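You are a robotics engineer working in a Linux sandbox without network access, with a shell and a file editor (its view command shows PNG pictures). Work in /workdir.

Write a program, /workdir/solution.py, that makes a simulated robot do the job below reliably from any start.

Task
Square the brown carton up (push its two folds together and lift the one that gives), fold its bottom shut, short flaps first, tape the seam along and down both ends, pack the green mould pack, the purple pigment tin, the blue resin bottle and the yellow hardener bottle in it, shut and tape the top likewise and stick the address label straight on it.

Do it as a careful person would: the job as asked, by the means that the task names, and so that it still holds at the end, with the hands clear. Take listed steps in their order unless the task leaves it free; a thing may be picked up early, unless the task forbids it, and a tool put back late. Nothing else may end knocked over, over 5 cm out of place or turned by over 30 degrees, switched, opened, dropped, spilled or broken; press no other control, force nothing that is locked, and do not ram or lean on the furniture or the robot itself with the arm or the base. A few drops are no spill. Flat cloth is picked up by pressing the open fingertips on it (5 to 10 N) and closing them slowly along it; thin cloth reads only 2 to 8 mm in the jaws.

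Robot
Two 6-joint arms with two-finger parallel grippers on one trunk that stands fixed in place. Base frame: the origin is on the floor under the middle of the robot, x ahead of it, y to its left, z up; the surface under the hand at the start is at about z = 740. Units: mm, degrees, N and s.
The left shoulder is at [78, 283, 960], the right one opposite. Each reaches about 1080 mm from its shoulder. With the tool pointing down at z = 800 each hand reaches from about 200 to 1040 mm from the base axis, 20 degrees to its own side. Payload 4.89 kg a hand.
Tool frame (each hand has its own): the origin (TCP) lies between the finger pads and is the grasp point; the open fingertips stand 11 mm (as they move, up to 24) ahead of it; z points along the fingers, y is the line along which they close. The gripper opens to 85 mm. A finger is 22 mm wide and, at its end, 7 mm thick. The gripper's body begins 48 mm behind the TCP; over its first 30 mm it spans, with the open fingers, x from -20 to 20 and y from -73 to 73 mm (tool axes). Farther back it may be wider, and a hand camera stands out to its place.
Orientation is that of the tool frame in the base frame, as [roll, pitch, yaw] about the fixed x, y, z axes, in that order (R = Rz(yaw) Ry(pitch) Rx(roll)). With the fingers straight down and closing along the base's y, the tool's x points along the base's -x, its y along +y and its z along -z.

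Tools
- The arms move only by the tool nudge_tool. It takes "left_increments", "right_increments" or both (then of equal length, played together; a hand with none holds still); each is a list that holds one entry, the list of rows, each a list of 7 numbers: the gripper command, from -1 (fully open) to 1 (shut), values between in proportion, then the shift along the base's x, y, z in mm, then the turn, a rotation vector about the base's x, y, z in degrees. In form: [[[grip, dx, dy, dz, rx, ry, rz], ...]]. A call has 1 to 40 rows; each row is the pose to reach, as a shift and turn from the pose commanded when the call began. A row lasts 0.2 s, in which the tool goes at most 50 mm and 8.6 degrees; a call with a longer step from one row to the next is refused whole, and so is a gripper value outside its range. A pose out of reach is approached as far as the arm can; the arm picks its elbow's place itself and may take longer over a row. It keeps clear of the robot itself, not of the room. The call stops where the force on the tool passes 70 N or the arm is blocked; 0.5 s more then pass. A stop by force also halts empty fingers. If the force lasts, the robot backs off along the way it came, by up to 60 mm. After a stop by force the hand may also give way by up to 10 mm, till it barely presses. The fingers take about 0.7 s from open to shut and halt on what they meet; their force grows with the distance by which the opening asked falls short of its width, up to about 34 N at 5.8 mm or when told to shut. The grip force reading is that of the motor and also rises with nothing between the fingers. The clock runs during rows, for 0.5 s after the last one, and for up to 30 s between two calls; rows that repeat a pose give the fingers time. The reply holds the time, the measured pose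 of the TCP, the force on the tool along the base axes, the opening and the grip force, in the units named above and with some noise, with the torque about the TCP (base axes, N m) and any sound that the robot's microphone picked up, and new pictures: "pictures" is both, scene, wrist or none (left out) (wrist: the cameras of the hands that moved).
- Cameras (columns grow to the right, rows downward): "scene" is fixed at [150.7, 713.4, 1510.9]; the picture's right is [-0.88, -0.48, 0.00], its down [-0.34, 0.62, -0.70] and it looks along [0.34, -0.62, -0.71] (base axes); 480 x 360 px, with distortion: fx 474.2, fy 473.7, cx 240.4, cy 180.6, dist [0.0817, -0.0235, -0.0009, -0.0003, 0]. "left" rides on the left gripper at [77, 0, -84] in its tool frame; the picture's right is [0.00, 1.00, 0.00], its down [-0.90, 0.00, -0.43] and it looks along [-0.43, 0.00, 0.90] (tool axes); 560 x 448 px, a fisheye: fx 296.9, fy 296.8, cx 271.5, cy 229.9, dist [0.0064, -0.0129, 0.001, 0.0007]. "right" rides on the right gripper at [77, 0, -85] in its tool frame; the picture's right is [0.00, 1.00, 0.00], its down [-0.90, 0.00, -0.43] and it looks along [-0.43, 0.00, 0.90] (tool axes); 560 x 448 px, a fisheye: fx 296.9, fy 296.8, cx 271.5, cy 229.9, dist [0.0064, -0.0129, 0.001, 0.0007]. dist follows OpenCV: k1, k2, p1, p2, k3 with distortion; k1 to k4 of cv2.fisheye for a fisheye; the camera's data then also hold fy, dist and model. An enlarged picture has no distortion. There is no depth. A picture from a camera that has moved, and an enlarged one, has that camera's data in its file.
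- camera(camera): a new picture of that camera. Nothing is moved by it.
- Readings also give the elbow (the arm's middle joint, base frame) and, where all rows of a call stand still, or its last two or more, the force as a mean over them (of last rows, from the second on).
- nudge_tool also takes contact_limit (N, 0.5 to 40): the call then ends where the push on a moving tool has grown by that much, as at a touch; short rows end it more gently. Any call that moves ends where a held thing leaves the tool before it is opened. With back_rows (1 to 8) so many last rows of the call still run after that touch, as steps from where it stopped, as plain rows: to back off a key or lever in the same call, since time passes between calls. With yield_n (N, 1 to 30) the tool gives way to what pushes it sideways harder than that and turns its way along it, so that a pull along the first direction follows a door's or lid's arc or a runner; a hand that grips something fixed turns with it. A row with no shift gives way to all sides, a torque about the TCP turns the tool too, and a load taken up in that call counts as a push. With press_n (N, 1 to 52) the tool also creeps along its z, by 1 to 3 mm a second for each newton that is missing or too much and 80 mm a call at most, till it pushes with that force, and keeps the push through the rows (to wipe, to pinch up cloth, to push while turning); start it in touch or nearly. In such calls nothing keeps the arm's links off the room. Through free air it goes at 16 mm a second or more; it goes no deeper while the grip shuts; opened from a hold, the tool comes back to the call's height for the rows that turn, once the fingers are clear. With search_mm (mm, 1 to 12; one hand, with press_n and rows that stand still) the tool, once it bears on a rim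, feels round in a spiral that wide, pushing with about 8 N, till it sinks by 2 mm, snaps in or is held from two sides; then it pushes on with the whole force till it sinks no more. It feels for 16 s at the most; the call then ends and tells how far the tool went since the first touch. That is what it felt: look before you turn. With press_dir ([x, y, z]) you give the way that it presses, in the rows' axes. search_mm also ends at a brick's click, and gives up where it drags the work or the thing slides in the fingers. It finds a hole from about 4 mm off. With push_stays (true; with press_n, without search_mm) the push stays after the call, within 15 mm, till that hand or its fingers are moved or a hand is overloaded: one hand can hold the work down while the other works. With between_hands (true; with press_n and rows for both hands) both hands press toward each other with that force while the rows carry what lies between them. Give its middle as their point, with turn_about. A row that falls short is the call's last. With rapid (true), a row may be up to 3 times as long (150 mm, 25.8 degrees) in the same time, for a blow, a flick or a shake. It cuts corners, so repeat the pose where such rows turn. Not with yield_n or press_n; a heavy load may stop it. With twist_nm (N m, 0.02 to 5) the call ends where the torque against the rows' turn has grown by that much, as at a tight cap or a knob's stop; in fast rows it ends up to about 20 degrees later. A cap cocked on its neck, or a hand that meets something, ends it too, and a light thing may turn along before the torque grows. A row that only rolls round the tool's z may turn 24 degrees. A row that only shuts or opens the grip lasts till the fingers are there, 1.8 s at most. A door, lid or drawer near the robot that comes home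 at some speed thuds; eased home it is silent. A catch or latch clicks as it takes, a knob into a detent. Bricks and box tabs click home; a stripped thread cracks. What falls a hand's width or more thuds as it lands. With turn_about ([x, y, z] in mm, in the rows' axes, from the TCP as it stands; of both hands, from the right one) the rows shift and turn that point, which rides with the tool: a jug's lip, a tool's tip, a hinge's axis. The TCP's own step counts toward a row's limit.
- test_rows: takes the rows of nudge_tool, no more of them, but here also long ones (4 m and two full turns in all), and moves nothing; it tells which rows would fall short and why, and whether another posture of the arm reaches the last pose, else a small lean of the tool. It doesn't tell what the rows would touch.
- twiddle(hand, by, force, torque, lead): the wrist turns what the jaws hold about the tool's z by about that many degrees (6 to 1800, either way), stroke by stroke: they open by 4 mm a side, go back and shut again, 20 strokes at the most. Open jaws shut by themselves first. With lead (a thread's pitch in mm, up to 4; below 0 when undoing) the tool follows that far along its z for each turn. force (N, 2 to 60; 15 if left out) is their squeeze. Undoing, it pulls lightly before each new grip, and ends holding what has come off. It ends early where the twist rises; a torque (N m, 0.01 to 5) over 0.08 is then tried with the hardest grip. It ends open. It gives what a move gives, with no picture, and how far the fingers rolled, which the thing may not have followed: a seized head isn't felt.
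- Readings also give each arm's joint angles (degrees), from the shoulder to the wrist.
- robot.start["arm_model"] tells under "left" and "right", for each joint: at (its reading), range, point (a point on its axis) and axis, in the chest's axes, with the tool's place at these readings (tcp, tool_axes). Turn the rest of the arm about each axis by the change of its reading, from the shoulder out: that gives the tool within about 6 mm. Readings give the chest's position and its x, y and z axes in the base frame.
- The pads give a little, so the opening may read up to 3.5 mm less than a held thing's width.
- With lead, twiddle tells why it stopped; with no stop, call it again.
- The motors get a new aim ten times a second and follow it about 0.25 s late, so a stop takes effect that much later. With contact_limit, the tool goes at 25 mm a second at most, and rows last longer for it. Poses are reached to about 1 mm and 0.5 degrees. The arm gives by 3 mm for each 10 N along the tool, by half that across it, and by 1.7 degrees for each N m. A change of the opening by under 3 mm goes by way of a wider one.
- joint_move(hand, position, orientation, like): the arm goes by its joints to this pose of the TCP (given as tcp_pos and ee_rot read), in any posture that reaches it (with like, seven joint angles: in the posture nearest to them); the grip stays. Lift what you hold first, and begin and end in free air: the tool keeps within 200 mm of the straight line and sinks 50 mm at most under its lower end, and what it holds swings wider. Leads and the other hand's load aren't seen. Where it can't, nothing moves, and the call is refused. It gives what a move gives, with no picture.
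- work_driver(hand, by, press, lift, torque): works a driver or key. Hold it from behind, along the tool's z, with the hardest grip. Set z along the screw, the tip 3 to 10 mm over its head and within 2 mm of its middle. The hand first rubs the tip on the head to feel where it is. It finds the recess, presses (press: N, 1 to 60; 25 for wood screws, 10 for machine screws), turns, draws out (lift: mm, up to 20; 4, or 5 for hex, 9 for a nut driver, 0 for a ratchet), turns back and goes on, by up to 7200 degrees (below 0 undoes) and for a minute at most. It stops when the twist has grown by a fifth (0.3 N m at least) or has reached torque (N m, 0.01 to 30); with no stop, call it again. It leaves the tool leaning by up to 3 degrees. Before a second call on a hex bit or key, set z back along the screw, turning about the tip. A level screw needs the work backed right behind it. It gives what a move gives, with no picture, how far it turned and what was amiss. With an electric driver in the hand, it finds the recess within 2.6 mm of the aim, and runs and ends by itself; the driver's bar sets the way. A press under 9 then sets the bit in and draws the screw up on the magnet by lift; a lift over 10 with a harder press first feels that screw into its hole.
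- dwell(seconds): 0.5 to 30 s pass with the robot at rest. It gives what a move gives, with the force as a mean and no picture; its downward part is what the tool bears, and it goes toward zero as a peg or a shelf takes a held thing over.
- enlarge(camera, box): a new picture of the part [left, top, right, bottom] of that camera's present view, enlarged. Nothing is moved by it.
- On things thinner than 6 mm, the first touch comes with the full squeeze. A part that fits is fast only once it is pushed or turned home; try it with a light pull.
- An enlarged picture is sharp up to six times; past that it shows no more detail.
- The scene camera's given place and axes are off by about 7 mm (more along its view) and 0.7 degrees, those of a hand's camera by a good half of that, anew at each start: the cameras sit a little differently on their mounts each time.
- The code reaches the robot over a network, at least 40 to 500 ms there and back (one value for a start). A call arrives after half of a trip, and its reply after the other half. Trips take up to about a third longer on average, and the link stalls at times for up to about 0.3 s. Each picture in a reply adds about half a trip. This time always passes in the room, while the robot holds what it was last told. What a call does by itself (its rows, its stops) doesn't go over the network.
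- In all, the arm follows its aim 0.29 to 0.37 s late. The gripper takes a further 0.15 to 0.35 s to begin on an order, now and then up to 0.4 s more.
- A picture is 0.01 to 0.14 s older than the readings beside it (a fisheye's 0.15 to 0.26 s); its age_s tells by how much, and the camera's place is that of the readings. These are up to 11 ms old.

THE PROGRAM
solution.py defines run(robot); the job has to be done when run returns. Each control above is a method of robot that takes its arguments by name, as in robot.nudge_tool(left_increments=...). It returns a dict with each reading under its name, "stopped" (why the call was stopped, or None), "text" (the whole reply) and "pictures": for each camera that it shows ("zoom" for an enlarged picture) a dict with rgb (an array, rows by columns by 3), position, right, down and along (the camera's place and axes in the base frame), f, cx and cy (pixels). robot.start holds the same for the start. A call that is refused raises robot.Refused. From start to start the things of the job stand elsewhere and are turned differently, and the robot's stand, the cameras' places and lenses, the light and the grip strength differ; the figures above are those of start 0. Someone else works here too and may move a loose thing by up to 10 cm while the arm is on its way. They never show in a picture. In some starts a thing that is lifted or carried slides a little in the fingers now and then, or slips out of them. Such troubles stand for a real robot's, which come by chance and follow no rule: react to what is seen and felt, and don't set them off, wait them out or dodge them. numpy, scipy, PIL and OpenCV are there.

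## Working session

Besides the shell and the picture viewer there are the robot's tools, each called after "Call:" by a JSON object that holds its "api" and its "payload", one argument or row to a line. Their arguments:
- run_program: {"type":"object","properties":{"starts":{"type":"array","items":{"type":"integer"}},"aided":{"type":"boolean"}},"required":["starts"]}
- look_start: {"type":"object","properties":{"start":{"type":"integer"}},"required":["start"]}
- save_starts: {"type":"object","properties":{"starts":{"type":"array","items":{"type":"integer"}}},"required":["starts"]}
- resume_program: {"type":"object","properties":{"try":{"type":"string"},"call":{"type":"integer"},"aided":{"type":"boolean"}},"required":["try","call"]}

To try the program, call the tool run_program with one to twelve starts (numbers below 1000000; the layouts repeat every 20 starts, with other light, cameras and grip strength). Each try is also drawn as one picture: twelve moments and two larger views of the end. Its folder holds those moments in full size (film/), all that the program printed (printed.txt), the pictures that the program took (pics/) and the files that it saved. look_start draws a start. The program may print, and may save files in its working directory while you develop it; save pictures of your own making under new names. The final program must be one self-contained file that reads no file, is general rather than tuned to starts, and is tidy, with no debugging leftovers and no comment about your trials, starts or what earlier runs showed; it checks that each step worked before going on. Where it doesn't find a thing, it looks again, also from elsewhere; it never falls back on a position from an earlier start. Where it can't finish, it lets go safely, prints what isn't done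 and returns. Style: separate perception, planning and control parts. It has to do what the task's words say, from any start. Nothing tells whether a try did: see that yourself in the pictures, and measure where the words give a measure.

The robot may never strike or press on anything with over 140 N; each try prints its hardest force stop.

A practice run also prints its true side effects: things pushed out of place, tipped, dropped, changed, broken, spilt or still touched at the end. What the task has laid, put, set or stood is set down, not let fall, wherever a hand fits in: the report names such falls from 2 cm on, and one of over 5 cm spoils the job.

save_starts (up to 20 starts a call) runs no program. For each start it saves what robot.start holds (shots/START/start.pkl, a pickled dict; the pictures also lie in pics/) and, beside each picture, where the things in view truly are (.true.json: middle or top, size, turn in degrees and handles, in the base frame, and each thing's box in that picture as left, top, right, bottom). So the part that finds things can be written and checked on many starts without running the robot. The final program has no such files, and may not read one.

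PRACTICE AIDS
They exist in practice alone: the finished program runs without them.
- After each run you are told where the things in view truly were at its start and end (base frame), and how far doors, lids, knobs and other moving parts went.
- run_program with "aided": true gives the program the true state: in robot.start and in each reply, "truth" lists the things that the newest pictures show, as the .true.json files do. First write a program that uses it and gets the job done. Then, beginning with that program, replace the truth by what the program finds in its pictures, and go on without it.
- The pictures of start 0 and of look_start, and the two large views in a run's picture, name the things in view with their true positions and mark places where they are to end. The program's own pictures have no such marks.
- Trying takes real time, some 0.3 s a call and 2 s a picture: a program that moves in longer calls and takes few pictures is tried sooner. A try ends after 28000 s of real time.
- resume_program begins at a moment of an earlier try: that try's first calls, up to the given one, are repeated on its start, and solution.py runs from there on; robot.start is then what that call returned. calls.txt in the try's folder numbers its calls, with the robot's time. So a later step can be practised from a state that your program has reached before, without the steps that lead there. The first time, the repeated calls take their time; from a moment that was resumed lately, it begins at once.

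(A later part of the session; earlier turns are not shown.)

```bash
cd /workdir; sed -n 420,814p work.py
```

```text
    def clear(self, plan, *leaving):
        """Moves aside the goods that stand in the way of a plan."""
        for item in self.bench.movable(*leaving):
            if balls_to(plan.balls, [item.block(self.bench.goods[item])]) < 8:
                self.park(item, Series([plan, self.busy]), *leaving)

    # ---------------------------------------------------------------- goods

    def set_down(self, item, put):
        """Lowers a held item and lets go of it, unless it meets something high above its place. Returns whether it did."""
        arms, hand = self.arms, put.hand
        above, near, place = put["down"][hand]
        arms.move({hand: [near]}, speed=120)
        arms.follow({hand: [place + 14 * Z]}, speed=25, contact_limit=3)
        arms.lower(hand, place)
        if arms.aim[hand].p[2] > place.p[2] + 22:
            arms.move({hand: [near, above]}, speed=100)
            return False
        arms.release(hand, item.width + 10)
        arms.move({hand: [arms.aim[hand] @ Frame(-(item.depth + 8) * Z), above]})
        self.bench.goods[item] = put.foot
        return True

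    def transfer(self, item, pick, aim):
        """Lifts a grasped item and sets it down in the way that `aim` leads to. Returns False, and where it fell, if it slips."""
        arms, bench, hand = self.arms, self.bench, pick.hand
        arms.take(hand, carried(pick.grip.inverse(), item.block(Frame()).balls()))
        bench.taken.add(item)
        try:
            arms.move({hand: pick["down"][hand][1::-1]}, speed=150)
            require(any(self.set_down(item, aim()) for _ in range(3)), f"something is in the way of the {item}")
            return True
        except Lost:
            bench.goods[item] = on_table(*arms.aim[hand].p[:2])
            arms.rise([hand], 960)
            self.lookout.locate(item)
            return False
        finally:
            bench.taken.remove(item)

    def park(self, item, busy, *leaving):
        """Stands an item on the table, out of the way of some motions."""
        bench = self.bench

        def aim():
            self.go_to(put)
            return put

        for _ in range(5):
            pick = self.grasp(item, lambda obstacles: plan_parking_pick(item, bench.goods[item], obstacles), item.width, item, *leaving)
            put = plan_parking(item, pick, bench, self.top_spot, busy)
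            if self.transfer(item, pick, aim):
                if self.lookout.shift_seen(item, self.lookout.snap([pick.hand])) >= 12 or pick.tilt not in dict(STANDING_GRIPS):
                    self.lookout.locate(item)
                if stands(bench.goods[item]):
                    return
        raise Failed(f"the {item} cannot be stood aside")

    def stow(self, item):
        """Puts an item that stands within reach into the carton, and checks on all that is in it."""
        bench, lookout = self.bench, self.lookout
        pick = self.grasp(item, lambda obstacles: plan_packing_pick(item, bench.goods[item], obstacles), item.width, item)

        def aim():
            for _ in range(3):
                put = plan_put(item, bench, pick.hand)
                self.go_to(put)
                lookout.look_inside(pick.hand)
                better = plan_put(item, bench, pick.hand, [put.yaw])
                if max(better.start[pick.hand].apart(self.arms.aim[pick.hand])) < 15:
                    return better
            raise Failed("the carton does not stay in its place")

        if self.transfer(item, pick, aim):
            bench.packed.add(item)
        else:
            self.go_to(plan_put(item, bench, pick.hand))
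        for other in lookout.look_inside(pick.hand):
            known = bench.goods[other]
            lookout.locate(other)
            if not stands(bench.goods[other]) or norm(bench.goods[other].p - known.p) > 15:
                bench.packed.remove(other)

    def pack(self, goods):
        """Sees to it that some goods are in the carton, upright and in their places as far as the fingers can reach them."""
        bench = self.bench
        for _ in range(10):
            item = next((item for item in goods if item not in bench.packed), None)
            if item is None:
                bench.taken.update(GOODS if len(goods) == len(GOODS) else ())
                return
            foot, obstacles = bench.goods[item], bench.obstacles(item, *bench.movable())
            if stands(foot) and plan_packing_pick(item, foot, obstacles).margin > 3:
                self.stow(item)
            elif bench.inside(item) and plan_parking_pick(item, foot, obstacles).margin <= 0:
                bench.packed.add(item)
            else:
                self.park(item, self.busy)
        raise Failed(f"the {item} does not come to stand in the carton")

    # ---------------------------------------------------------------- making up the carton

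    def drag(self, place):
        arms, bench = self.arms, self.bench
        motion = self.approach("carton", lambda obstacles: plan_drag(bench.flat, place, obstacles))
        hand = motion.hand
        arms.move(motion["down"])
        if arms.follow({hand: [arms.aim[hand] - 18 * Z]}, speed=15, contact_limit=3):
            arms.press(hand, 10)
            arms.move({hand: [Frame((*pose.p[:2], arms.aim[hand].p[2]), pose.R) for pose in motion["slide"][hand]]}, speed=50, spin=15, hold=1)
            bench.flat = place
        arms.shift(hand, 110 * Z)
        self.lookout.locate("carton")

    def make_room_for_squaring(self):
        """Slides the flat carton to where both hands can work on it."""
        for enough in (8, 5, 3, 1):
            place = plan_flat_place(self.bench, enough)
            if max(place.apart(self.bench.flat)) < 1:
                break
            self.drag(place)

    def start_opening(self, motion):
        """Squeezes the folds and begins to lift one. Returns the squeeze that remains: a flat that opens gives way."""
        arms = self.arms
        if arms.follow(motion["down"], speed=100) or arms.follow({hand: path[:1] for hand, path in motion["squeeze"].items()}, contact_limit=8):
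            return 0.0
        for stage, speed in (("squeeze", 25), ("open", 40)):
            if arms.follow(motion[stage], speed=speed, hold=2):
                return np.inf
        return norm((arms.force("left") - arms.force("right"))[:2]) / 2

    def square(self):
        arms, bench, height = self.arms, self.bench, 0.0
        for _ in range(5):
            motion = self.approach("carton", lambda obstacles: plan_squaring(bench.flat, obstacles, height), prepare=self.make_room_for_squaring)
            squeeze, known = self.start_opening(motion), bench.flat
            if 2.5 < squeeze < 11:
                break
            arms.move({hand: [arms.aim[hand].toward(path[-1], 0.8), path[-1], path[0]] for hand, path in motion["down"].items()}, speed=50)
            self.lookout.locate("carton")
            height += 0 if norm(bench.flat.p - known.p) > 40 else 2 if squeeze > 3 else -1.5
        else:
            raise Failed("the flat carton does not open")
        arms.move(motion["rise"], speed=70, spin=20)
        arms.move(motion["hand_over"], speed=150)
        arms.move(motion["over"], speed=50)
        arms.follow({motion.lifter: motion["press"][motion.lifter]}, speed=25, contact_limit=8)
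        arms.wait(4)
        arms.move(motion["back"], speed=70)
        require(self.lookout.gauge(squared(bench.flat)) < 20, "the carton does not stay square")

    def carry(self, goal):
        """Takes the carton between both hands and sets it down in a new pose."""
        arms, bench = self.arms, self.bench
        motion = self.approach("carton", lambda obstacles: plan_carry(bench.carton, goal, obstacles))
        arms.move(motion["near"])
        arms.move(motion["squeeze"], speed=40, hold=3)
        axis = unit(arms.aim["left"].p - arms.aim["right"].p)
        for _ in range(4):
            missing = 12 - dot(arms.force("left") - arms.force("right"), axis) / 2
            if abs(missing) < 3.5:
                break
            arms.move({hand: [arms.aim[hand] - SIDE[hand] * np.clip(0.25 * missing, -2, 2) * axis] for hand in HANDS}, hold=3)
        require(abs(missing) < 6, "the hands get no hold on the carton")
        nips = {hand: path[0].inverse() @ arms.aim[hand] for hand, path in motion["squeeze"].items()}
        stop = arms.follow({hand: [pose @ nips[hand] for pose in path] for hand, path in motion["carry"].items()}, speed=120, spin=28, hold=1)
        arms.follow({hand: [pose - (250 if stop else 11) * Z] for hand, pose in arms.aim.items()}, speed=15, contact_limit=2.5)
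        axis = unit(arms.aim["left"].p - arms.aim["right"].p)
        arms.move({hand: [pose + 20 * SIDE[hand] * axis] for hand, pose in arms.aim.items()}, speed=60)
        require(not stop, f"the carton met something ({stop})")
        arms.move(motion["away"])
        require(self.lookout.gauge(goal) < 25, "the carton does not stay square")

    def carry_through(self, planner):
        series = sparing(lambda *without: planner(self.bench.carton, self.bench.obstacles("carton", *without)))
        require(series.margin > -SLACK, "there is no room to turn the carton")
        self.clear(series)
        for motion in series:
            self.carry(motion.goal)

    def stand_up(self):
        self.carry_through(lambda carton, obstacles: plan_standing_up(carton, self.bottom_spot, obstacles))
        self.bench.carton = self.bench.carton.forward()
        self.busy.pop()

    def turn_over(self):
        self.carry_through(lambda carton, obstacles: plan_turning_over(carton, self.top_spot, obstacles))
        self.bench.carton = self.bench.carton.reversed().forward()
        self.busy = Series([splaying(self.bench.carton)])

    def fold(self, kind, force):
        """Folds a pair of flaps in, with some force at most. Returns the angles to which they spring back."""
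        arms, bench = self.arms, self.bench
        motion = self.approach("carton", lambda obstacles: plan_folding(bench.carton, kind, obstacles))
        arms.move(motion["beside"])
        jammed = arms.follow(motion["fold"], speed=50, **({"contact_limit": force} if kind == LONG else {}))
        if not jammed:
            arms.follow(motion["crease"], speed=25, contact_limit=force)
            arms.wait(10)
            start = np.argmin([norm(pose.p - arms.aim["left"].p) for pose in motion["back"]["left"]])
            arms.move({hand: path[start:] for hand, path in motion["back"].items()}, speed=70)
        arms.move(motion["away"])
        return self.lookout.inspect(bench.carton.with_flaps(kind, 86 if kind == SHORT else 10 if jammed else 40).upper, (kind, kind + 2))

    def shut(self):
        """Folds the short flaps and then the long ones; harder if they do not stay."""
        for short, long in ((6, 14), (12, 24), (16, 34)):
            if self.bench.carton.upper[LONG::2].max() < 15 and self.fold(SHORT, short).min() < 78 and short < 16:
                continue
            if self.fold(LONG, long).min() >= 27:
                return
        raise Failed("the flaps do not stay folded")

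    def splay(self):
        arms, bench = self.arms, self.bench
        motion = self.approach("carton", lambda obstacles: roomiest([splaying(bench.carton)], obstacles))
        arms.move(motion["inside"])
        arms.move(motion["bend"], speed=50, hold=4)
        for name in ("back", "clear", "away"):
            arms.move(motion[name], speed=100)
        require(self.lookout.inspect(SPLAYED, (1, 3)).max() < -30, "the long flaps do not stay open")

    # ---------------------------------------------------------------- taping

    def lift_gun(self, pick):
        """Lifts the handle in a soft grip, in which the gun swings down until it rests against the hand."""
        arms = self.arms
        arms.grip("right", arms.width("right") - 5.8 * 21 / max(arms.reply["right_grasp_force"], 10))
        arms.take("right", carried(USUAL_GRIP.inverse(), GUN_BALLS))
        self.bench.taken.add("gun")
        arms.move(pick["pivot"], speed=80, hold=4)
        arms.grip("right", 0)
        arms.move(pick["up"], speed=80, hold=2)

    def gun_grip(self):
        grip = find_grip(self.lookout.snap(["right"])[0], self.arms.pose("right"))
        require(grip is not None, "the gun does not sit right in the hand")
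        self.arms.loads["right"] = carried(grip.inverse(), GUN_BALLS)
        return grip

    def return_gun(self, pick):
        arms, bench = self.arms, self.bench
        self.go_to(Motion({"right": 22}, arms.loads, down={"right": [*pick["up"]["right"], pick.grip]}))
        droop = (pick.gun @ self.gun_grip()).apart(pick.grip)[1]
        way = pivoting(pick.gun, pick.grip, np.linspace(droop + 3, 0, 4))
        arms.move({"right": [way[0] + 20 * Z]}, speed=100)
        arms.move({"right": way}, speed=50, hold=2)
        arms.release("right", 60)
        arms.move({"right": pick["down"]["right"][1::-1]})
        bench.taken.remove("gun")
        bench.gun = pick.gun

    def hold_down(self, hold):
        for pose, opening in hold[1:]:
            self.arms.move({"left": [pose]}, speed=50, openings={"left": opening}, hold=3 * (pose is hold[-1][0]))
        self.arms.press("left", 12)

    def aim_gun(self):
        """Brings the gun and the left hand over the carton. Returns their plan and how the gun sits in the hand."""
        bench, grip = self.bench, self.gun_grip()
        for _ in range(3):
            plan = self.approach("carton", lambda obstacles: plan_taping(bench.carton, grip, obstacles))
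            seen = self.gun_grip()
            if max(seen.apart(grip)) < 3.5:
                return plan, grip
            grip = seen
        raise Failed("the gun does not stay still in the hand")

    def lay_strip(self):
        """Runs one strip of tape up the far end, along the seam and down the near end. Returns whether the tape took."""
        arms, bench = self.arms, self.bench
        (first, middle, last), grip = self.aim_gun()
        roller, route = Roller(arms, bench.carton, grip), last.route
        self.hold_down(first.hold)
        arms.move({"right": [roller.pose(*route["near"][1])]})
        arms.heard = ""
        roller.run_over(route["up"])
        roller.roll(route["corner"])
        roller.run_over(route["held"][:1])
        if "rip" not in arms.heard:
            arms.move({hand: [pose + 70 * Z] for hand, pose in arms.aim.items()}, speed=60)
            return False
        bench.carton = bench.carton.changed(upper=SHUT)
        roller.run_over(route["held"][1:])
        arms.shift("left", 60 * Z)
        arms.travel({"left": plan_rest("left", arms.aim["left"], middle, bench.obstacles())}, bench.obstacles())
        roller.run_over(route["free"])
        arms.travel({"left": last.hold[3][0] + 40 * Z}, bench.obstacles(), {"left": 44})
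        arms.settle(["left"])
        self.hold_down(last.hold[-3:])
        roller.roll(route["edge"] + route["hop"])
        roller.run_over(route["down"])
        roller.cut(route["cut"])
        arms.move({"right": [roller.pose(*station) for station in route["off"]]}, speed=60)
        arms.shift("left", 70 * Z)
        return True

    def find_dropped_gun(self):
        arms, bench = self.arms, self.bench
        gun = arms.aim["right"] @ USUAL_GRIP.inverse()
        bench.gun = on_table(*gun.p[:2], gun.yaw, TABLE + GUN_HEIGHT)
        arms.let_go()
        bench.taken.remove("gun")
        self.lookout.locate("gun")

    def tape(self):
        """Takes the gun, lays a strip and puts the gun back; again if the strip is not whole or the gun slips."""
        bench, home, laid = self.bench, None, False
        for _ in range(4):
            pick = self.grasp("gun", lambda obstacles: plan_gun_pick(bench.gun, obstacles), 22,
                              then=lambda obstacles: plan_taping(bench.carton, USUAL_GRIP, obstacles))
            home = home or pick
            try:
                self.lift_gun(pick)
                laid = laid or self.lay_strip()
                self.return_gun(home)
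            except Lost:
                self.find_dropped_gun()
            else:
                laid = laid and self.lookout.taped()
                if laid:
                    return
            if not laid:
                self.lookout.inspect(bench.carton.with_flaps(LONG, 62).upper, (1, 3))
        raise Failed("the tape does not stick all along")

    # ---------------------------------------------------------------- the label

    def peel(self):
        """Draws the label off its feeder. Returns the roll with which the hand holds it."""
        arms, bench = self.arms, self.bench
        for _ in range(3):
            peel = self.approach("label", lambda obstacles: plan_peeling(bench.label, obstacles),
                                 then=lambda obstacles: plan_labelling(bench.carton, 90, obstacles))
            arms.move(peel["near"])
            arms.move(peel["pinch"], speed=50, hold=1)
            arms.grip("right", 0)
            arms.take("right", HELD_LABEL_BALLS)
            arms.move(peel["draw"], speed=25)
            arms.move(peel["up"], speed=120)
            if self.lookout.find("label", self.lookout.snap(["right"])) is None:
                bench.taken.add("label")
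                return peel.roll
            arms.release("right", 30)
        raise Failed("the label does not come off its feeder")

    def hold_label_over_carton(self, roll):
        """Returns the motion that lays the label down straight, however it sits in the fingers."""
        arms, bench = self.arms, self.bench
        self.approach("carton", lambda obstacles: plan_labelling(bench.carton, roll, obstacles))
        for _ in range(3):
            seat = find_held_label(self.lookout.snap(["left"], masking_loads=False)[0], arms.pose("right"))
            if seat is not None:
                lay = plan_labelling(bench.carton, roll, bench.obstacles("carton"), seat)
                self.go_to(lay)
                return lay
            arms.shift("left", bench.carton.frame.R @ vec(0, -25, 25))
        raise Failed("the label is not in the fingers")

    def lay_label(self):
        """Peels the label off and lays it on the carton. Returns on which side of the seam it lies."""
        arms = self.arms
        lay = self.hold_label_over_carton(self.peel())
        arms.move(lay["lay"], speed=40, hold=1)
        arms.move({"left": lay["press"]["left"]})
        arms.touch("left", -20 * Z, 6)
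        arms.press("left", 11)
        arms.release("right", 16)
        for pose in lay["out"]["right"]:
            arms.move({"right": [pose]}, speed=30, hold=3)
        arms.shift("left", 40 * Z)
        return lay.side

    def label(self):
        arms, bench, side = self.arms, self.bench, self.lay_label()
        for pose in self.approach("carton", lambda obstacles: plan_smoothing(bench.carton, side, obstacles))["dabs"]["left"]:
            arms.move({"left": [pose + 17 * Z, pose]})
            arms.touch("left", -20 * Z, 6)
            arms.shift("left", 25 * Z)
        arms.shift("left", 50 * Z)
        require(self.lookout.label_slant(side) < 8, "the label is crooked")


def run(robot):
    job = Job(robot)
    steps = job.steps()
    for k, (name, step) in enumerate(steps):
        try:
            step()
        except (Failed, robot.Refused) as trouble:
            print(f"Stopped because {trouble}. Not done: {'; '.join(name for name, _ in steps[k:])}.")
            break
    with contextlib.suppress(Failed, robot.Refused):
        job.arms.let_go()
```

```bash
cd /workdir; sed -n 1,400p plan.py
```

```text
from base import *

# ================================================================ planning: room for the arms

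ROOMY, TIGHT = 20.0, 6.0
SLACK = 5.0  # by how much the balls and blocks overstate the true shapes
RESTS = {hand: [Frame((x, y * SIDE[hand], z), DOWN) for x, y, z in ((480, 330, 1100), (450, 480, 1100), (420, 620, 1100), (520, 260, 1250),
                                                                    (330, 760, 1100), (150, 860, 1100))] for hand in HANDS}
RESTING = {hand: [Sweep(hand, [pose], 85) for pose in RESTS[hand][::-1]] for hand in HANDS}


def densify(paths, step, angle):
    """Waypoints of one or both hands, filled in evenly and in step."""
    dense = {hand: [path[0]] for hand, path in paths.items()}
    for k in range(1, len(next(iter(paths.values())))):
        count = max(max(d / step, a / angle) for d, a in (path[k - 1].apart(path[k]) for path in paths.values()))
        count = max(1, int(np.ceil(count - 1e-6)))
        for hand, path in paths.items():
            dense[hand] += [path[k - 1].toward(path[k], i / count) for i in range(1, count)] + [path[k]]
    return dense


class Motion:
    """Waypoints of one or both hands in named stages, with the jaws' openings and what the hands carry."""

    def __init__(self, openings, loads=None, **stages):
        self.openings, self.loads, self.stages = openings, loads or {}, stages
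        self.paths = {hand: [pose for stage in stages.values() for pose in stage[hand]] for hand in openings}
        self.start = {hand: path[0] for hand, path in self.paths.items()}
        self.freight = np.zeros((0, 4))

    def __getitem__(self, stage):
        return self.stages[stage]

    def sweeps(self):
        dense = densify(self.paths, 40, 15)
        return {hand: Sweep(hand, path, self.openings[hand], self.loads.get(hand)) for hand, path in dense.items()}

    def ease(self):
        """The room that the robot leaves itself. An idle arm is taken to be as far out of the way as it can."""
        sweeps, hand = self.sweeps.values(), next(iter(self.sweeps))
        if any(sweep.jumps for sweep in sweeps):
            return -1000.0
        others = [self.sweeps[OTHER[hand]]] if len(sweeps) == 2 else RESTING[OTHER[hand]]
        return 2 * min(*(sweep.ease().min() for sweep in sweeps), best_of(others, lambda other: arm_gap(self.sweeps[hand], other), 23)[1])

    @property
    def balls(self):
        return np.vstack([sweep.links(2).reshape(-1, 4) for sweep in self.sweeps.values()] + [self.freight])

    def room(self, obstacles):
        return balls_to(self.balls, obstacles, min(self.ease, 45)) if self.ease > -SLACK else self.ease


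def roomiest(motions, obstacles, enough=ROOMY):
    motion, room = best_of(motions, lambda motion: motion.room(obstacles), enough)
    motion.margin = room
    return motion


class Series(list):
    """Motions that follow one another."""

    @property
    def margin(self):
        return min(motion.margin for motion in self)

    @property
    def balls(self):
        return np.vstack([motion.balls for motion in self])

    @property
    def start(self):
        return self[0].start

    @property
    def openings(self):
        return self[0].openings


def sparing(planner):
    """A plan that keeps clear of the goods if there is room for one, else one that takes no notice of them.

    A planner's arguments name the things that it may disregard."""
    plan = planner()
    return plan if plan.margin >= 12 else max(plan, planner(*GOODS), key=lambda option: option.margin)


def thin_out(paths, step=47.0, angle=8.3):
    """Resamples paths evenly, leaving out their start."""
    count = len(next(iter(paths.values())))
    lengths = [max(max(d / step, a / angle) for d, a in (path[k].apart(path[k + 1]) for path in paths.values())) for k in range(count - 1)]
    marks = np.concatenate([[0], np.cumsum(np.maximum(lengths, 1e-6))])
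    places = np.interp(np.linspace(0, marks[-1], int(marks[-1]) + 2), marks, np.arange(count)).clip(0, count - 1 - 1e-9)[1:]
    return {hand: [path[int(s)].toward(path[int(s) + 1], s % 1) for s in places] for hand, path in paths.items()}


def joint_line(hand, start, end):
    """Poses along a straight line in joint space."""
    q0, q1 = (joints_for(hand, pose.p, pose.R) for pose in (start, end))
    p, R, _ = arm_at(hand, q0 + (q1 - q0) * np.linspace(0, 1, 13)[1:-1, None])
    return [start, *map(Frame, p, R), end]


def straight_line(hand, start, end):
    return [start.toward(end, part) for part in np.linspace(0, 1, 13)]


def plan_travel(starts, goals, openings, loads, obstacles):
    """A way through free air; a hand without a goal stands still. Returns None if there is none."""
    def motion(paths):
        count = len(next(iter(paths.values())))
        return Motion(openings, loads, way={hand: paths.get(hand, [starts[hand]] * count) for hand in HANDS})

    first, last = (motion({hand: [poses[hand]] for hand in goals}) for poses in (starts, goals))
    if last.ease <= 0:
        return None
    wanted = min(32.0, first.room(obstacles), last.room(obstacles)) - 2
    rises = ((0, 0), (60, 60), (0, 120), (120, 0), (140, 140), (0, 240), (240, 0), (240, 240))
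    ways = (motion({hand: [starts[hand], *line(hand, starts[hand] + rise * Z, goal + fall * Z), goal] for hand, goal in goals.items()})
            for rise, fall in rises for line in (straight_line, joint_line))
    way = roomiest(ways, obstacles, wanted)
    return thin_out({hand: way.paths[hand] for hand in goals}) if way.margin >= min(wanted, 10.0) else None


def plan_trip(starts, goals, openings, loads, obstacles, together):
    """Ways that bring hands to their goals: both at once, or else in turn, or else by way of poses at the sides."""
    trips = [[goals]] * together + [[{hand: goals[hand]} for hand in order] for order in itertools.permutations(goals) if len(goals) > 1 or not together]
    for sides in zip(*(RESTS[hand][2:] for hand in HANDS)):
        wide = dict(zip(HANDS, sides))
        trips += [[{hand: wide[hand]}, {OTHER[hand]: goals[OTHER[hand]]}, {hand: goals.get(hand, wide[hand])}] for hand in HANDS if OTHER[hand] in goals]
        trips += [[wide, goals]] + [[{hand: wide[hand]}, {OTHER[hand]: wide[OTHER[hand]]}, goals] for hand in HANDS]
    for trip in trips:
        ways, poses = [], dict(starts)
        for leg in trip:
            ways.append(plan_travel(poses, leg, openings, loads, obstacles))
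            poses.update(leg)
            if ways[-1] is None:
                break
        else:
            return ways
    raise Failed("there is no free way for the hands")


def plan_rest(hand, present, busy, obstacles):
    """A pose in which a hand is out of the way of the other's motions; its present one if that will do."""
    def room(pose):
        sweep = Sweep(hand, [pose], 85)
        return min(sweep.gaps(obstacles)[0] + 50, ball_gap(sweep.links(2), busy.balls[None])[0], 2 * arm_gap(sweep, busy.sweeps[OTHER[hand]]))

    return best_of([present, *RESTS[hand]], room, 90)[0]


def viewpoint(eye, target, facing, above=8):
    """Tool pose that puts the hand's camera at `eye`, with the target a little above the picture's middle.

    `facing` is the heading from the camera toward the fingers."""
    along, ahead = unit(target - eye), level(facing)
    right = unit(np.cross(ahead + Z * dot(ahead, along), along))
    return Frame(eye, np.column_stack([right, np.cross(along, right), along]) @ rx(-above)) @ EYE.inverse()


def plan_survey(shift):
    """Poses from which the two hands look over the whole bench."""
    stations = (((330, 270, 1230), (520, 200), 0), ((560, 420, 1220), (600, 130), -70), ((680, 300, 1230), (560, 180), -130),
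                ((620, 400, 1180), (620, 250), -20), ((470, 50, 1160), (470, 50), -20), ((420, 330, 1160), (760, 220), 10))

    def pose(hand, eye, target, facing):
        mirror = vec(1, SIDE[hand], 1)
        return viewpoint((eye + shift) * mirror, vec(*target, TABLE) * mirror, facing * SIDE[hand])

    return [{"left": pose("left", *stations[i]), "right": pose("right", *stations[j])} for i, j in enumerate((0, 1, 2, 4, 3, 5))]


def plan_look(hand, target, bearing, obstacles, reaches=(230, 170, 110), rise=290):
    """A pose from which a hand looks down on a point, from about a bearing."""
    def pose(bearing, reach, twist):
        return viewpoint(target + reach * level(bearing) + rise * Z, target, bearing + 180 + twist)

    return roomiest((Motion({hand: 85}, view={hand: [pose(bearing + off, reach, twist)]})
                     for reach in reaches for off in (0, 12, -12, 25, -25) for twist in (0, 30, -30)), obstacles, 40)


def plan_end_looks(carton, obstacles):
    """Looks of the left hand at the carton's far end and of the right hand at its near end."""
    return [plan_look(hand, carton.wall(wall) @ (25 * Z), carton.wall(wall).yaw + 20, obstacles, (140, 115, 90), 200) for hand, wall in zip(HANDS, (0, 2))]


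def joined(looks):
    """The looks for which there is room, as one if the hands can take them at the same time."""
    looks = [look for look in looks if look.margin > TIGHT]
    if len(looks) < 2:
        return looks
    both = Motion(dict.fromkeys(HANDS, 85), view={hand: path for look in looks for hand, path in look.paths.items()})
    return [both] if both.ease > TIGHT else looks


# ================================================================ planning: making up the carton


SLIDE = 125.0  # how far the carton slides toward the lifting hand as it opens


def squaring(flat, holder, lifter, height):
    """One hand backs the fold that stays down, the other squeezes the rising fold and lifts it past upright."""
    def hold(y, z, tilt=8):
        return flat @ fingertip(vec(0, STAYING_FOLD + y, z + 0.6), rz(90) @ leaning(tilt), 40, -1)

    def lift(y, z):
        return flat @ fingertip(vec(0, RISING_FOLD + y, z + 0.6 + height * np.interp(z, (20, 60), (1, 0))), rz(90) @ leaning(-8), 40, 1)

    def arc(angle, radius, lead=0):
        return lift(130 - SLIDE * (1 - cos(min(angle, 90))) - radius * cos(angle) + lead, 4 + radius * sin(angle))

    def backing(angle, squeeze):
        tilt = np.interp(angle, (55, 107), (8, 42))
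        z = 0.6 + 22 * sin(tilt) + np.interp(angle, (60, 100), (0, 4))
        wall = (z - 4) / np.tan(np.radians(angle)) if angle > 65 else 0
        return hold(1 - SLIDE * (1 - cos(min(angle, 90))) - squeeze + np.interp(angle, (60, 90), (0, 2)) - wall, z, tilt)

    def rising(steps):
        return {holder: [backing(*step) for step in steps],
                lifter: [arc(angle, np.interp(angle, (30, 70, 90, 107), (134, 132, 130, 129)), squeeze) for angle, squeeze in steps]}

    last, out = backing(107, 0), flat.R[:, 1]
    aside = Frame(last.p + 130 * out + 220 * Z, hold(0, 0, 25).R)
    motion = Motion({holder: 40, lifter: 40},
                    down={holder: [hold(9, 100), hold(9, 14)], lifter: [lift(-9, 100), lift(-9, 14)]},
                    squeeze={holder: [hold(y, 3.6) for y in (9, 1, -11)], lifter: [lift(y, 8) for y in (-9, -1, 11)]},
                    open=rising([(8, 11), (14, 10), (20, 7), (30, 3)]),
                    rise=rising([(40, 1)] + [(angle, 0) for angle in (50, 60, 70, 80, 90, 99, 107)]),
                    hand_over={holder: [last, last + 7 * out + 14 * Z, last + 30 * out + 70 * Z, aside], lifter: [arc(110, 128, 1)] * 4},
                    over={holder: [aside] * 3, lifter: [arc(116, 129, 4), arc(123, 130, 8), arc(129, 131, 10)]},
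                    press={holder: [aside], lifter: [arc(142, 131, 10)]},
                    back={holder: [aside] * 6, lifter: [arc(125, 131, 8), arc(115, 132, 6), arc(105, 133, 4), arc(95, 135, 2), arc(88, 150), arc(88, 190)]})
    motion.holder, motion.lifter, motion.freight = holder, lifter, squared(flat).hull().balls(4) + (0, 0, 0, -4)
    return motion


def plan_squaring(flat, obstacles, height=0.0):
    """`height` raises the place at which the lifting fingers meet their fold."""
    return roomiest((squaring(flat, hand, OTHER[hand], height) for hand in HANDS), obstacles)


def squared(flat):
    """The carton as it lies after squaring, described from its bottom."""
    return Carton(flat @ Frame((0, 78 - SLIDE, HALF[LONG] + BOARD), ry(-90) @ rz(90)))


def plan_drag(flat, goal, obstacles):
    """The open fingertips of one hand press on the flat carton and slide it."""
    places = [flat.toward(goal, part) for part in (0.25, 0.5, 0.75, 1)]

    def dragging(hand, yaw):
        grip = fingertip(vec(0, 0, 9), rz(yaw) @ DOWN, 85)
        motion = Motion({hand: 85}, down={hand: [flat @ grip + 110 * Z, flat @ grip + 12 * Z]},
                        slide={hand: [place @ grip for place in places]}, up={hand: [goal @ grip + 110 * Z]})
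        motion.hand, motion.freight = hand, np.vstack([flat_block(place).balls(2) for place in places[1:]])
        return motion

    return roomiest((dragging(hand, yaw) for hand in HANDS for yaw in (0, 90, -90)), obstacles)


def plan_flat_place(bench, enough=8):
    """The flat carton's place if it can be squared and taken up there, or else the nearest such place to which it can slide."""
    obstacles, rim = bench.obstacles("carton", *GOODS), flat_block(Frame()).balls(2)
    least_gap = min(balls_to(carried(bench.flat, rim), obstacles) - 1, 10)

    def room(goal):
        if min(balls_to(carried(bench.flat.toward(goal, part), rim), obstacles) for part in (0.3, 0.6, 1)) < least_gap:
            return -np.inf
        margin = plan_squaring(goal, obstacles).margin
        if margin < TIGHT or not bench.supports(goal @ patch((-60, 60), (-150, 150), 0)):
            return min(margin, 0)
        return min(margin, plan_carry(squared(goal), squared(goal), obstacles).margin)

    if room(bench.flat) >= enough:
        return bench.flat
    moves = itertools.product(range(-90, 91, 15), range(-90, 91, 15), (0, -12, 12, -24, 24))
    moves = sorted(moves, key=lambda move: np.hypot(*move[:2]) + 3 * abs(move[2]))
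    return best_of((moved(bench.flat, move) for move in moves[:400]), room, 18)[0]


class Carry:
    """Both hands squeeze a pair of walls, the left one `wall`, and carry the carton to a new pose."""

    def __init__(self, start, goal, wall, pitch, tilt):
        self.start, self.goal, self.grip = start, goal, Frame(start.frame.p, rz(start.wall(wall).yaw - 90))
        self.end = goal.frame @ start.frame.inverse() @ self.grip
        self.yaw = wrap(heading(self.end.R[:, 1]) - heading(self.grip.R[:, 1]))
        self.roll = rotvec(self.grip.R.T @ rz(-self.yaw) @ self.end.R)[1]
        self.sides = {hand: Frame(R=ry(pitch - self.roll / 2) @ rz(90 * SIDE[hand])) for hand in HANDS}
        self.touch = fingertip(X * (HALF[wall % 2] + BOARD), leaning(tilt), 60, -1)

    @property
    def squares(self):
        """Whether the fingertips lie across the carton's folds, so that the squeeze keeps it square."""
        return abs(dot((self.grip @ self.sides["left"]).R[:, 1], self.start.frame.R[:, 2])) < cos(17)

    def hands(self, *steps):
        """The hands' poses for poses of the carton, each with the gap to its walls."""
        return {hand: [pose @ side @ (self.touch + gap * X) for pose, gap in steps] for hand, side in self.sides.items()}

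    def motion(self, height):
        grip, end, hands = self.grip, self.end, self.hands
        hull = self.start.hull()
        hull = Block(grip.inverse() @ hull.frame, 2 * hull.half)
        corners, balls = hull.corners(), hull.balls(6)

        def aloft(part):
            R = rz(self.yaw * part) @ grip.R @ ry(self.roll * part)
            return Frame((*(grip.p + (end.p - grip.p) * part)[:2], max(height, TABLE + 14 - (corners @ R[2]).min())), R)

        flight = [aloft(part) for part in np.linspace(0, 1, 10)] + [end + 6 * Z]
        motion = Motion({hand: 60 for hand in HANDS}, near=hands((grip + 90 * Z, 35), (grip, 16)), squeeze=hands((grip, -3.5)),
                        carry=hands(*((pose, -3.5) for pose in flight)), off=hands((end, 16)), away=hands((end + 110 * Z, 40)))
        motion.freight, motion.goal = np.vstack([carried(pose, balls) for pose in flight[::2]]), self.goal
        return motion


def room_at_ends(carries, obstacles):
    """For each of some carries, the room that the hands have where they take hold and where they let go."""
    ends = [carry.hands((carry.grip, 16), (carry.end, 16)) for carry in carries]
    sweeps = [Sweep(hand, [pose for end in ends for pose in end[hand]], 60) for hand in HANDS]
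    return np.min([np.minimum(2 * sweep.ease(), sweep.gaps(obstacles, ROOMY + 5)) for sweep in sweeps], 0).reshape(-1, 2).min(1)


def plan_carry(start, goal, obstacles):
    """The best carry by a pair of walls that are upright at both its ends."""
    walls = [k for k in range(0, 4, 2 if start.gapes else 1)
             if max(abs(carton.wall(k).R[2, 0]) for carton in (start, goal)) < 0.5 and start.wall(k).R[1, 0] > -0.5]
    walls.sort(key=lambda k: -start.wall(k).R[1, 0] - goal.wall(k).R[1, 0])
    carries = [Carry(start, goal, wall, pitch, tilt) for tilt in (25, 35) for wall in walls for pitch in (10, 0, 20, -8, -15, -22, 30)]
    carries = [carry for carry in carries if carry.squares]
    best = None
    for room, carry in sorted(zip(room_at_ends(carries, obstacles), carries), key=lambda option: -option[0]):
        if best and (best.margin >= min(room - 1, ROOMY) or room < 0):
            break
        motion = roomiest(map(carry.motion, (0, 900, 955) if room > 0 else (0,)), obstacles, min(room - 1, ROOMY))
        best = motion if best is None or motion.margin > best.margin else best
    return best


def plan_shift(bench, room_there):
    """The nearest place to which the carton can be carried and at which `room_there` gives a good margin, or None."""
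    start, obstacles = bench.carton, bench.obstacles("carton")

    def room(goal):
        if not bench.supports(goal.frame @ patch((-90, 90), (-60, 60))) or balls_to(goal.hull().balls(), obstacles) < 5:
            return -np.inf
        bench.put_carton(goal)
        margin = room_there()
        bench.put_carton(start)
        return min(margin, plan_carry(start, goal, obstacles).margin) if margin > 0 else margin

    moves = sorted(itertools.product(range(-120, 121, 20), range(-120, 121, 20), (0,)), key=lambda move: np.hypot(*move[:2]))
    goal, margin = best_of((start.changed(frame=moved(start.frame, move)) for move in moves[1:]), room, 14, 60)
    return goal if margin > 2 else None


def plan_carries(start, routes, obstacles):
    """The carries along the best of several series of places."""
    def carries(route):
        series = Series()
        for before, after in zip([start, *route], route):
            series.append(plan_carry(before, after, obstacles))
            if series.margin < 0:
                break
        return series

    return best_of(map(carries, routes), lambda series: series.margin, 15)[0]


def plan_standing_up(tube, spot, obstacles):
    """The carries by which the squared carton comes to stand bottom up at the work spot."""
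    def standing(place, yaw):
        return Carton(on_table(*place[:2], yaw)).set_down()

    def lying(place, yaw):
        return tube.changed(frame=Frame((*place[:2], tube.frame.p[2]), rz(yaw - tube.frame.yaw) @ tube.frame.R))

    side, here = np.sign(sin(tube.frame.yaw)), tube.frame.p
    ends = [standing(spot.p, spot.yaw + half) for half in (0, 180)]
    middles = [(place, side * 90 + yaw) for place in (spot.p, (spot.p + here) / 2, here) for yaw in (0, -20, 20)]
    routes = [[end] for end in ends if abs(wrap(end.frame.yaw - tube.frame.yaw)) < 35]
    routes += [[standing(*middle), end] for middle in middles for end in ends if abs(wrap(middle[1] - tube.frame.yaw)) < 60]
    routes += [[standing(place, yaw), standing(place, yaw + 0.6 * wrap(end.frame.yaw - yaw)), end] for place, yaw in middles[::3] for end in ends]
    routes += [[lying(*middle), standing(*middle), end] for middle in middles[:3] for end in ends]
    return plan_carries(tube, routes, obstacles)


def plan_turning_over(carton, spot, obstacles):
    """The two quarter turns that bring the carton's other end up at a spot."""
    start = on_table(*carton.frame.p[:2], carton.frame.yaw)

    def route(way, ahead):
        return [carton.changed(frame=start.toward(spot, part) @ Frame(X * shift, ry(180 * way * part))).set_down() for part, shift in ((0.5, ahead), (1, 0))]
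```

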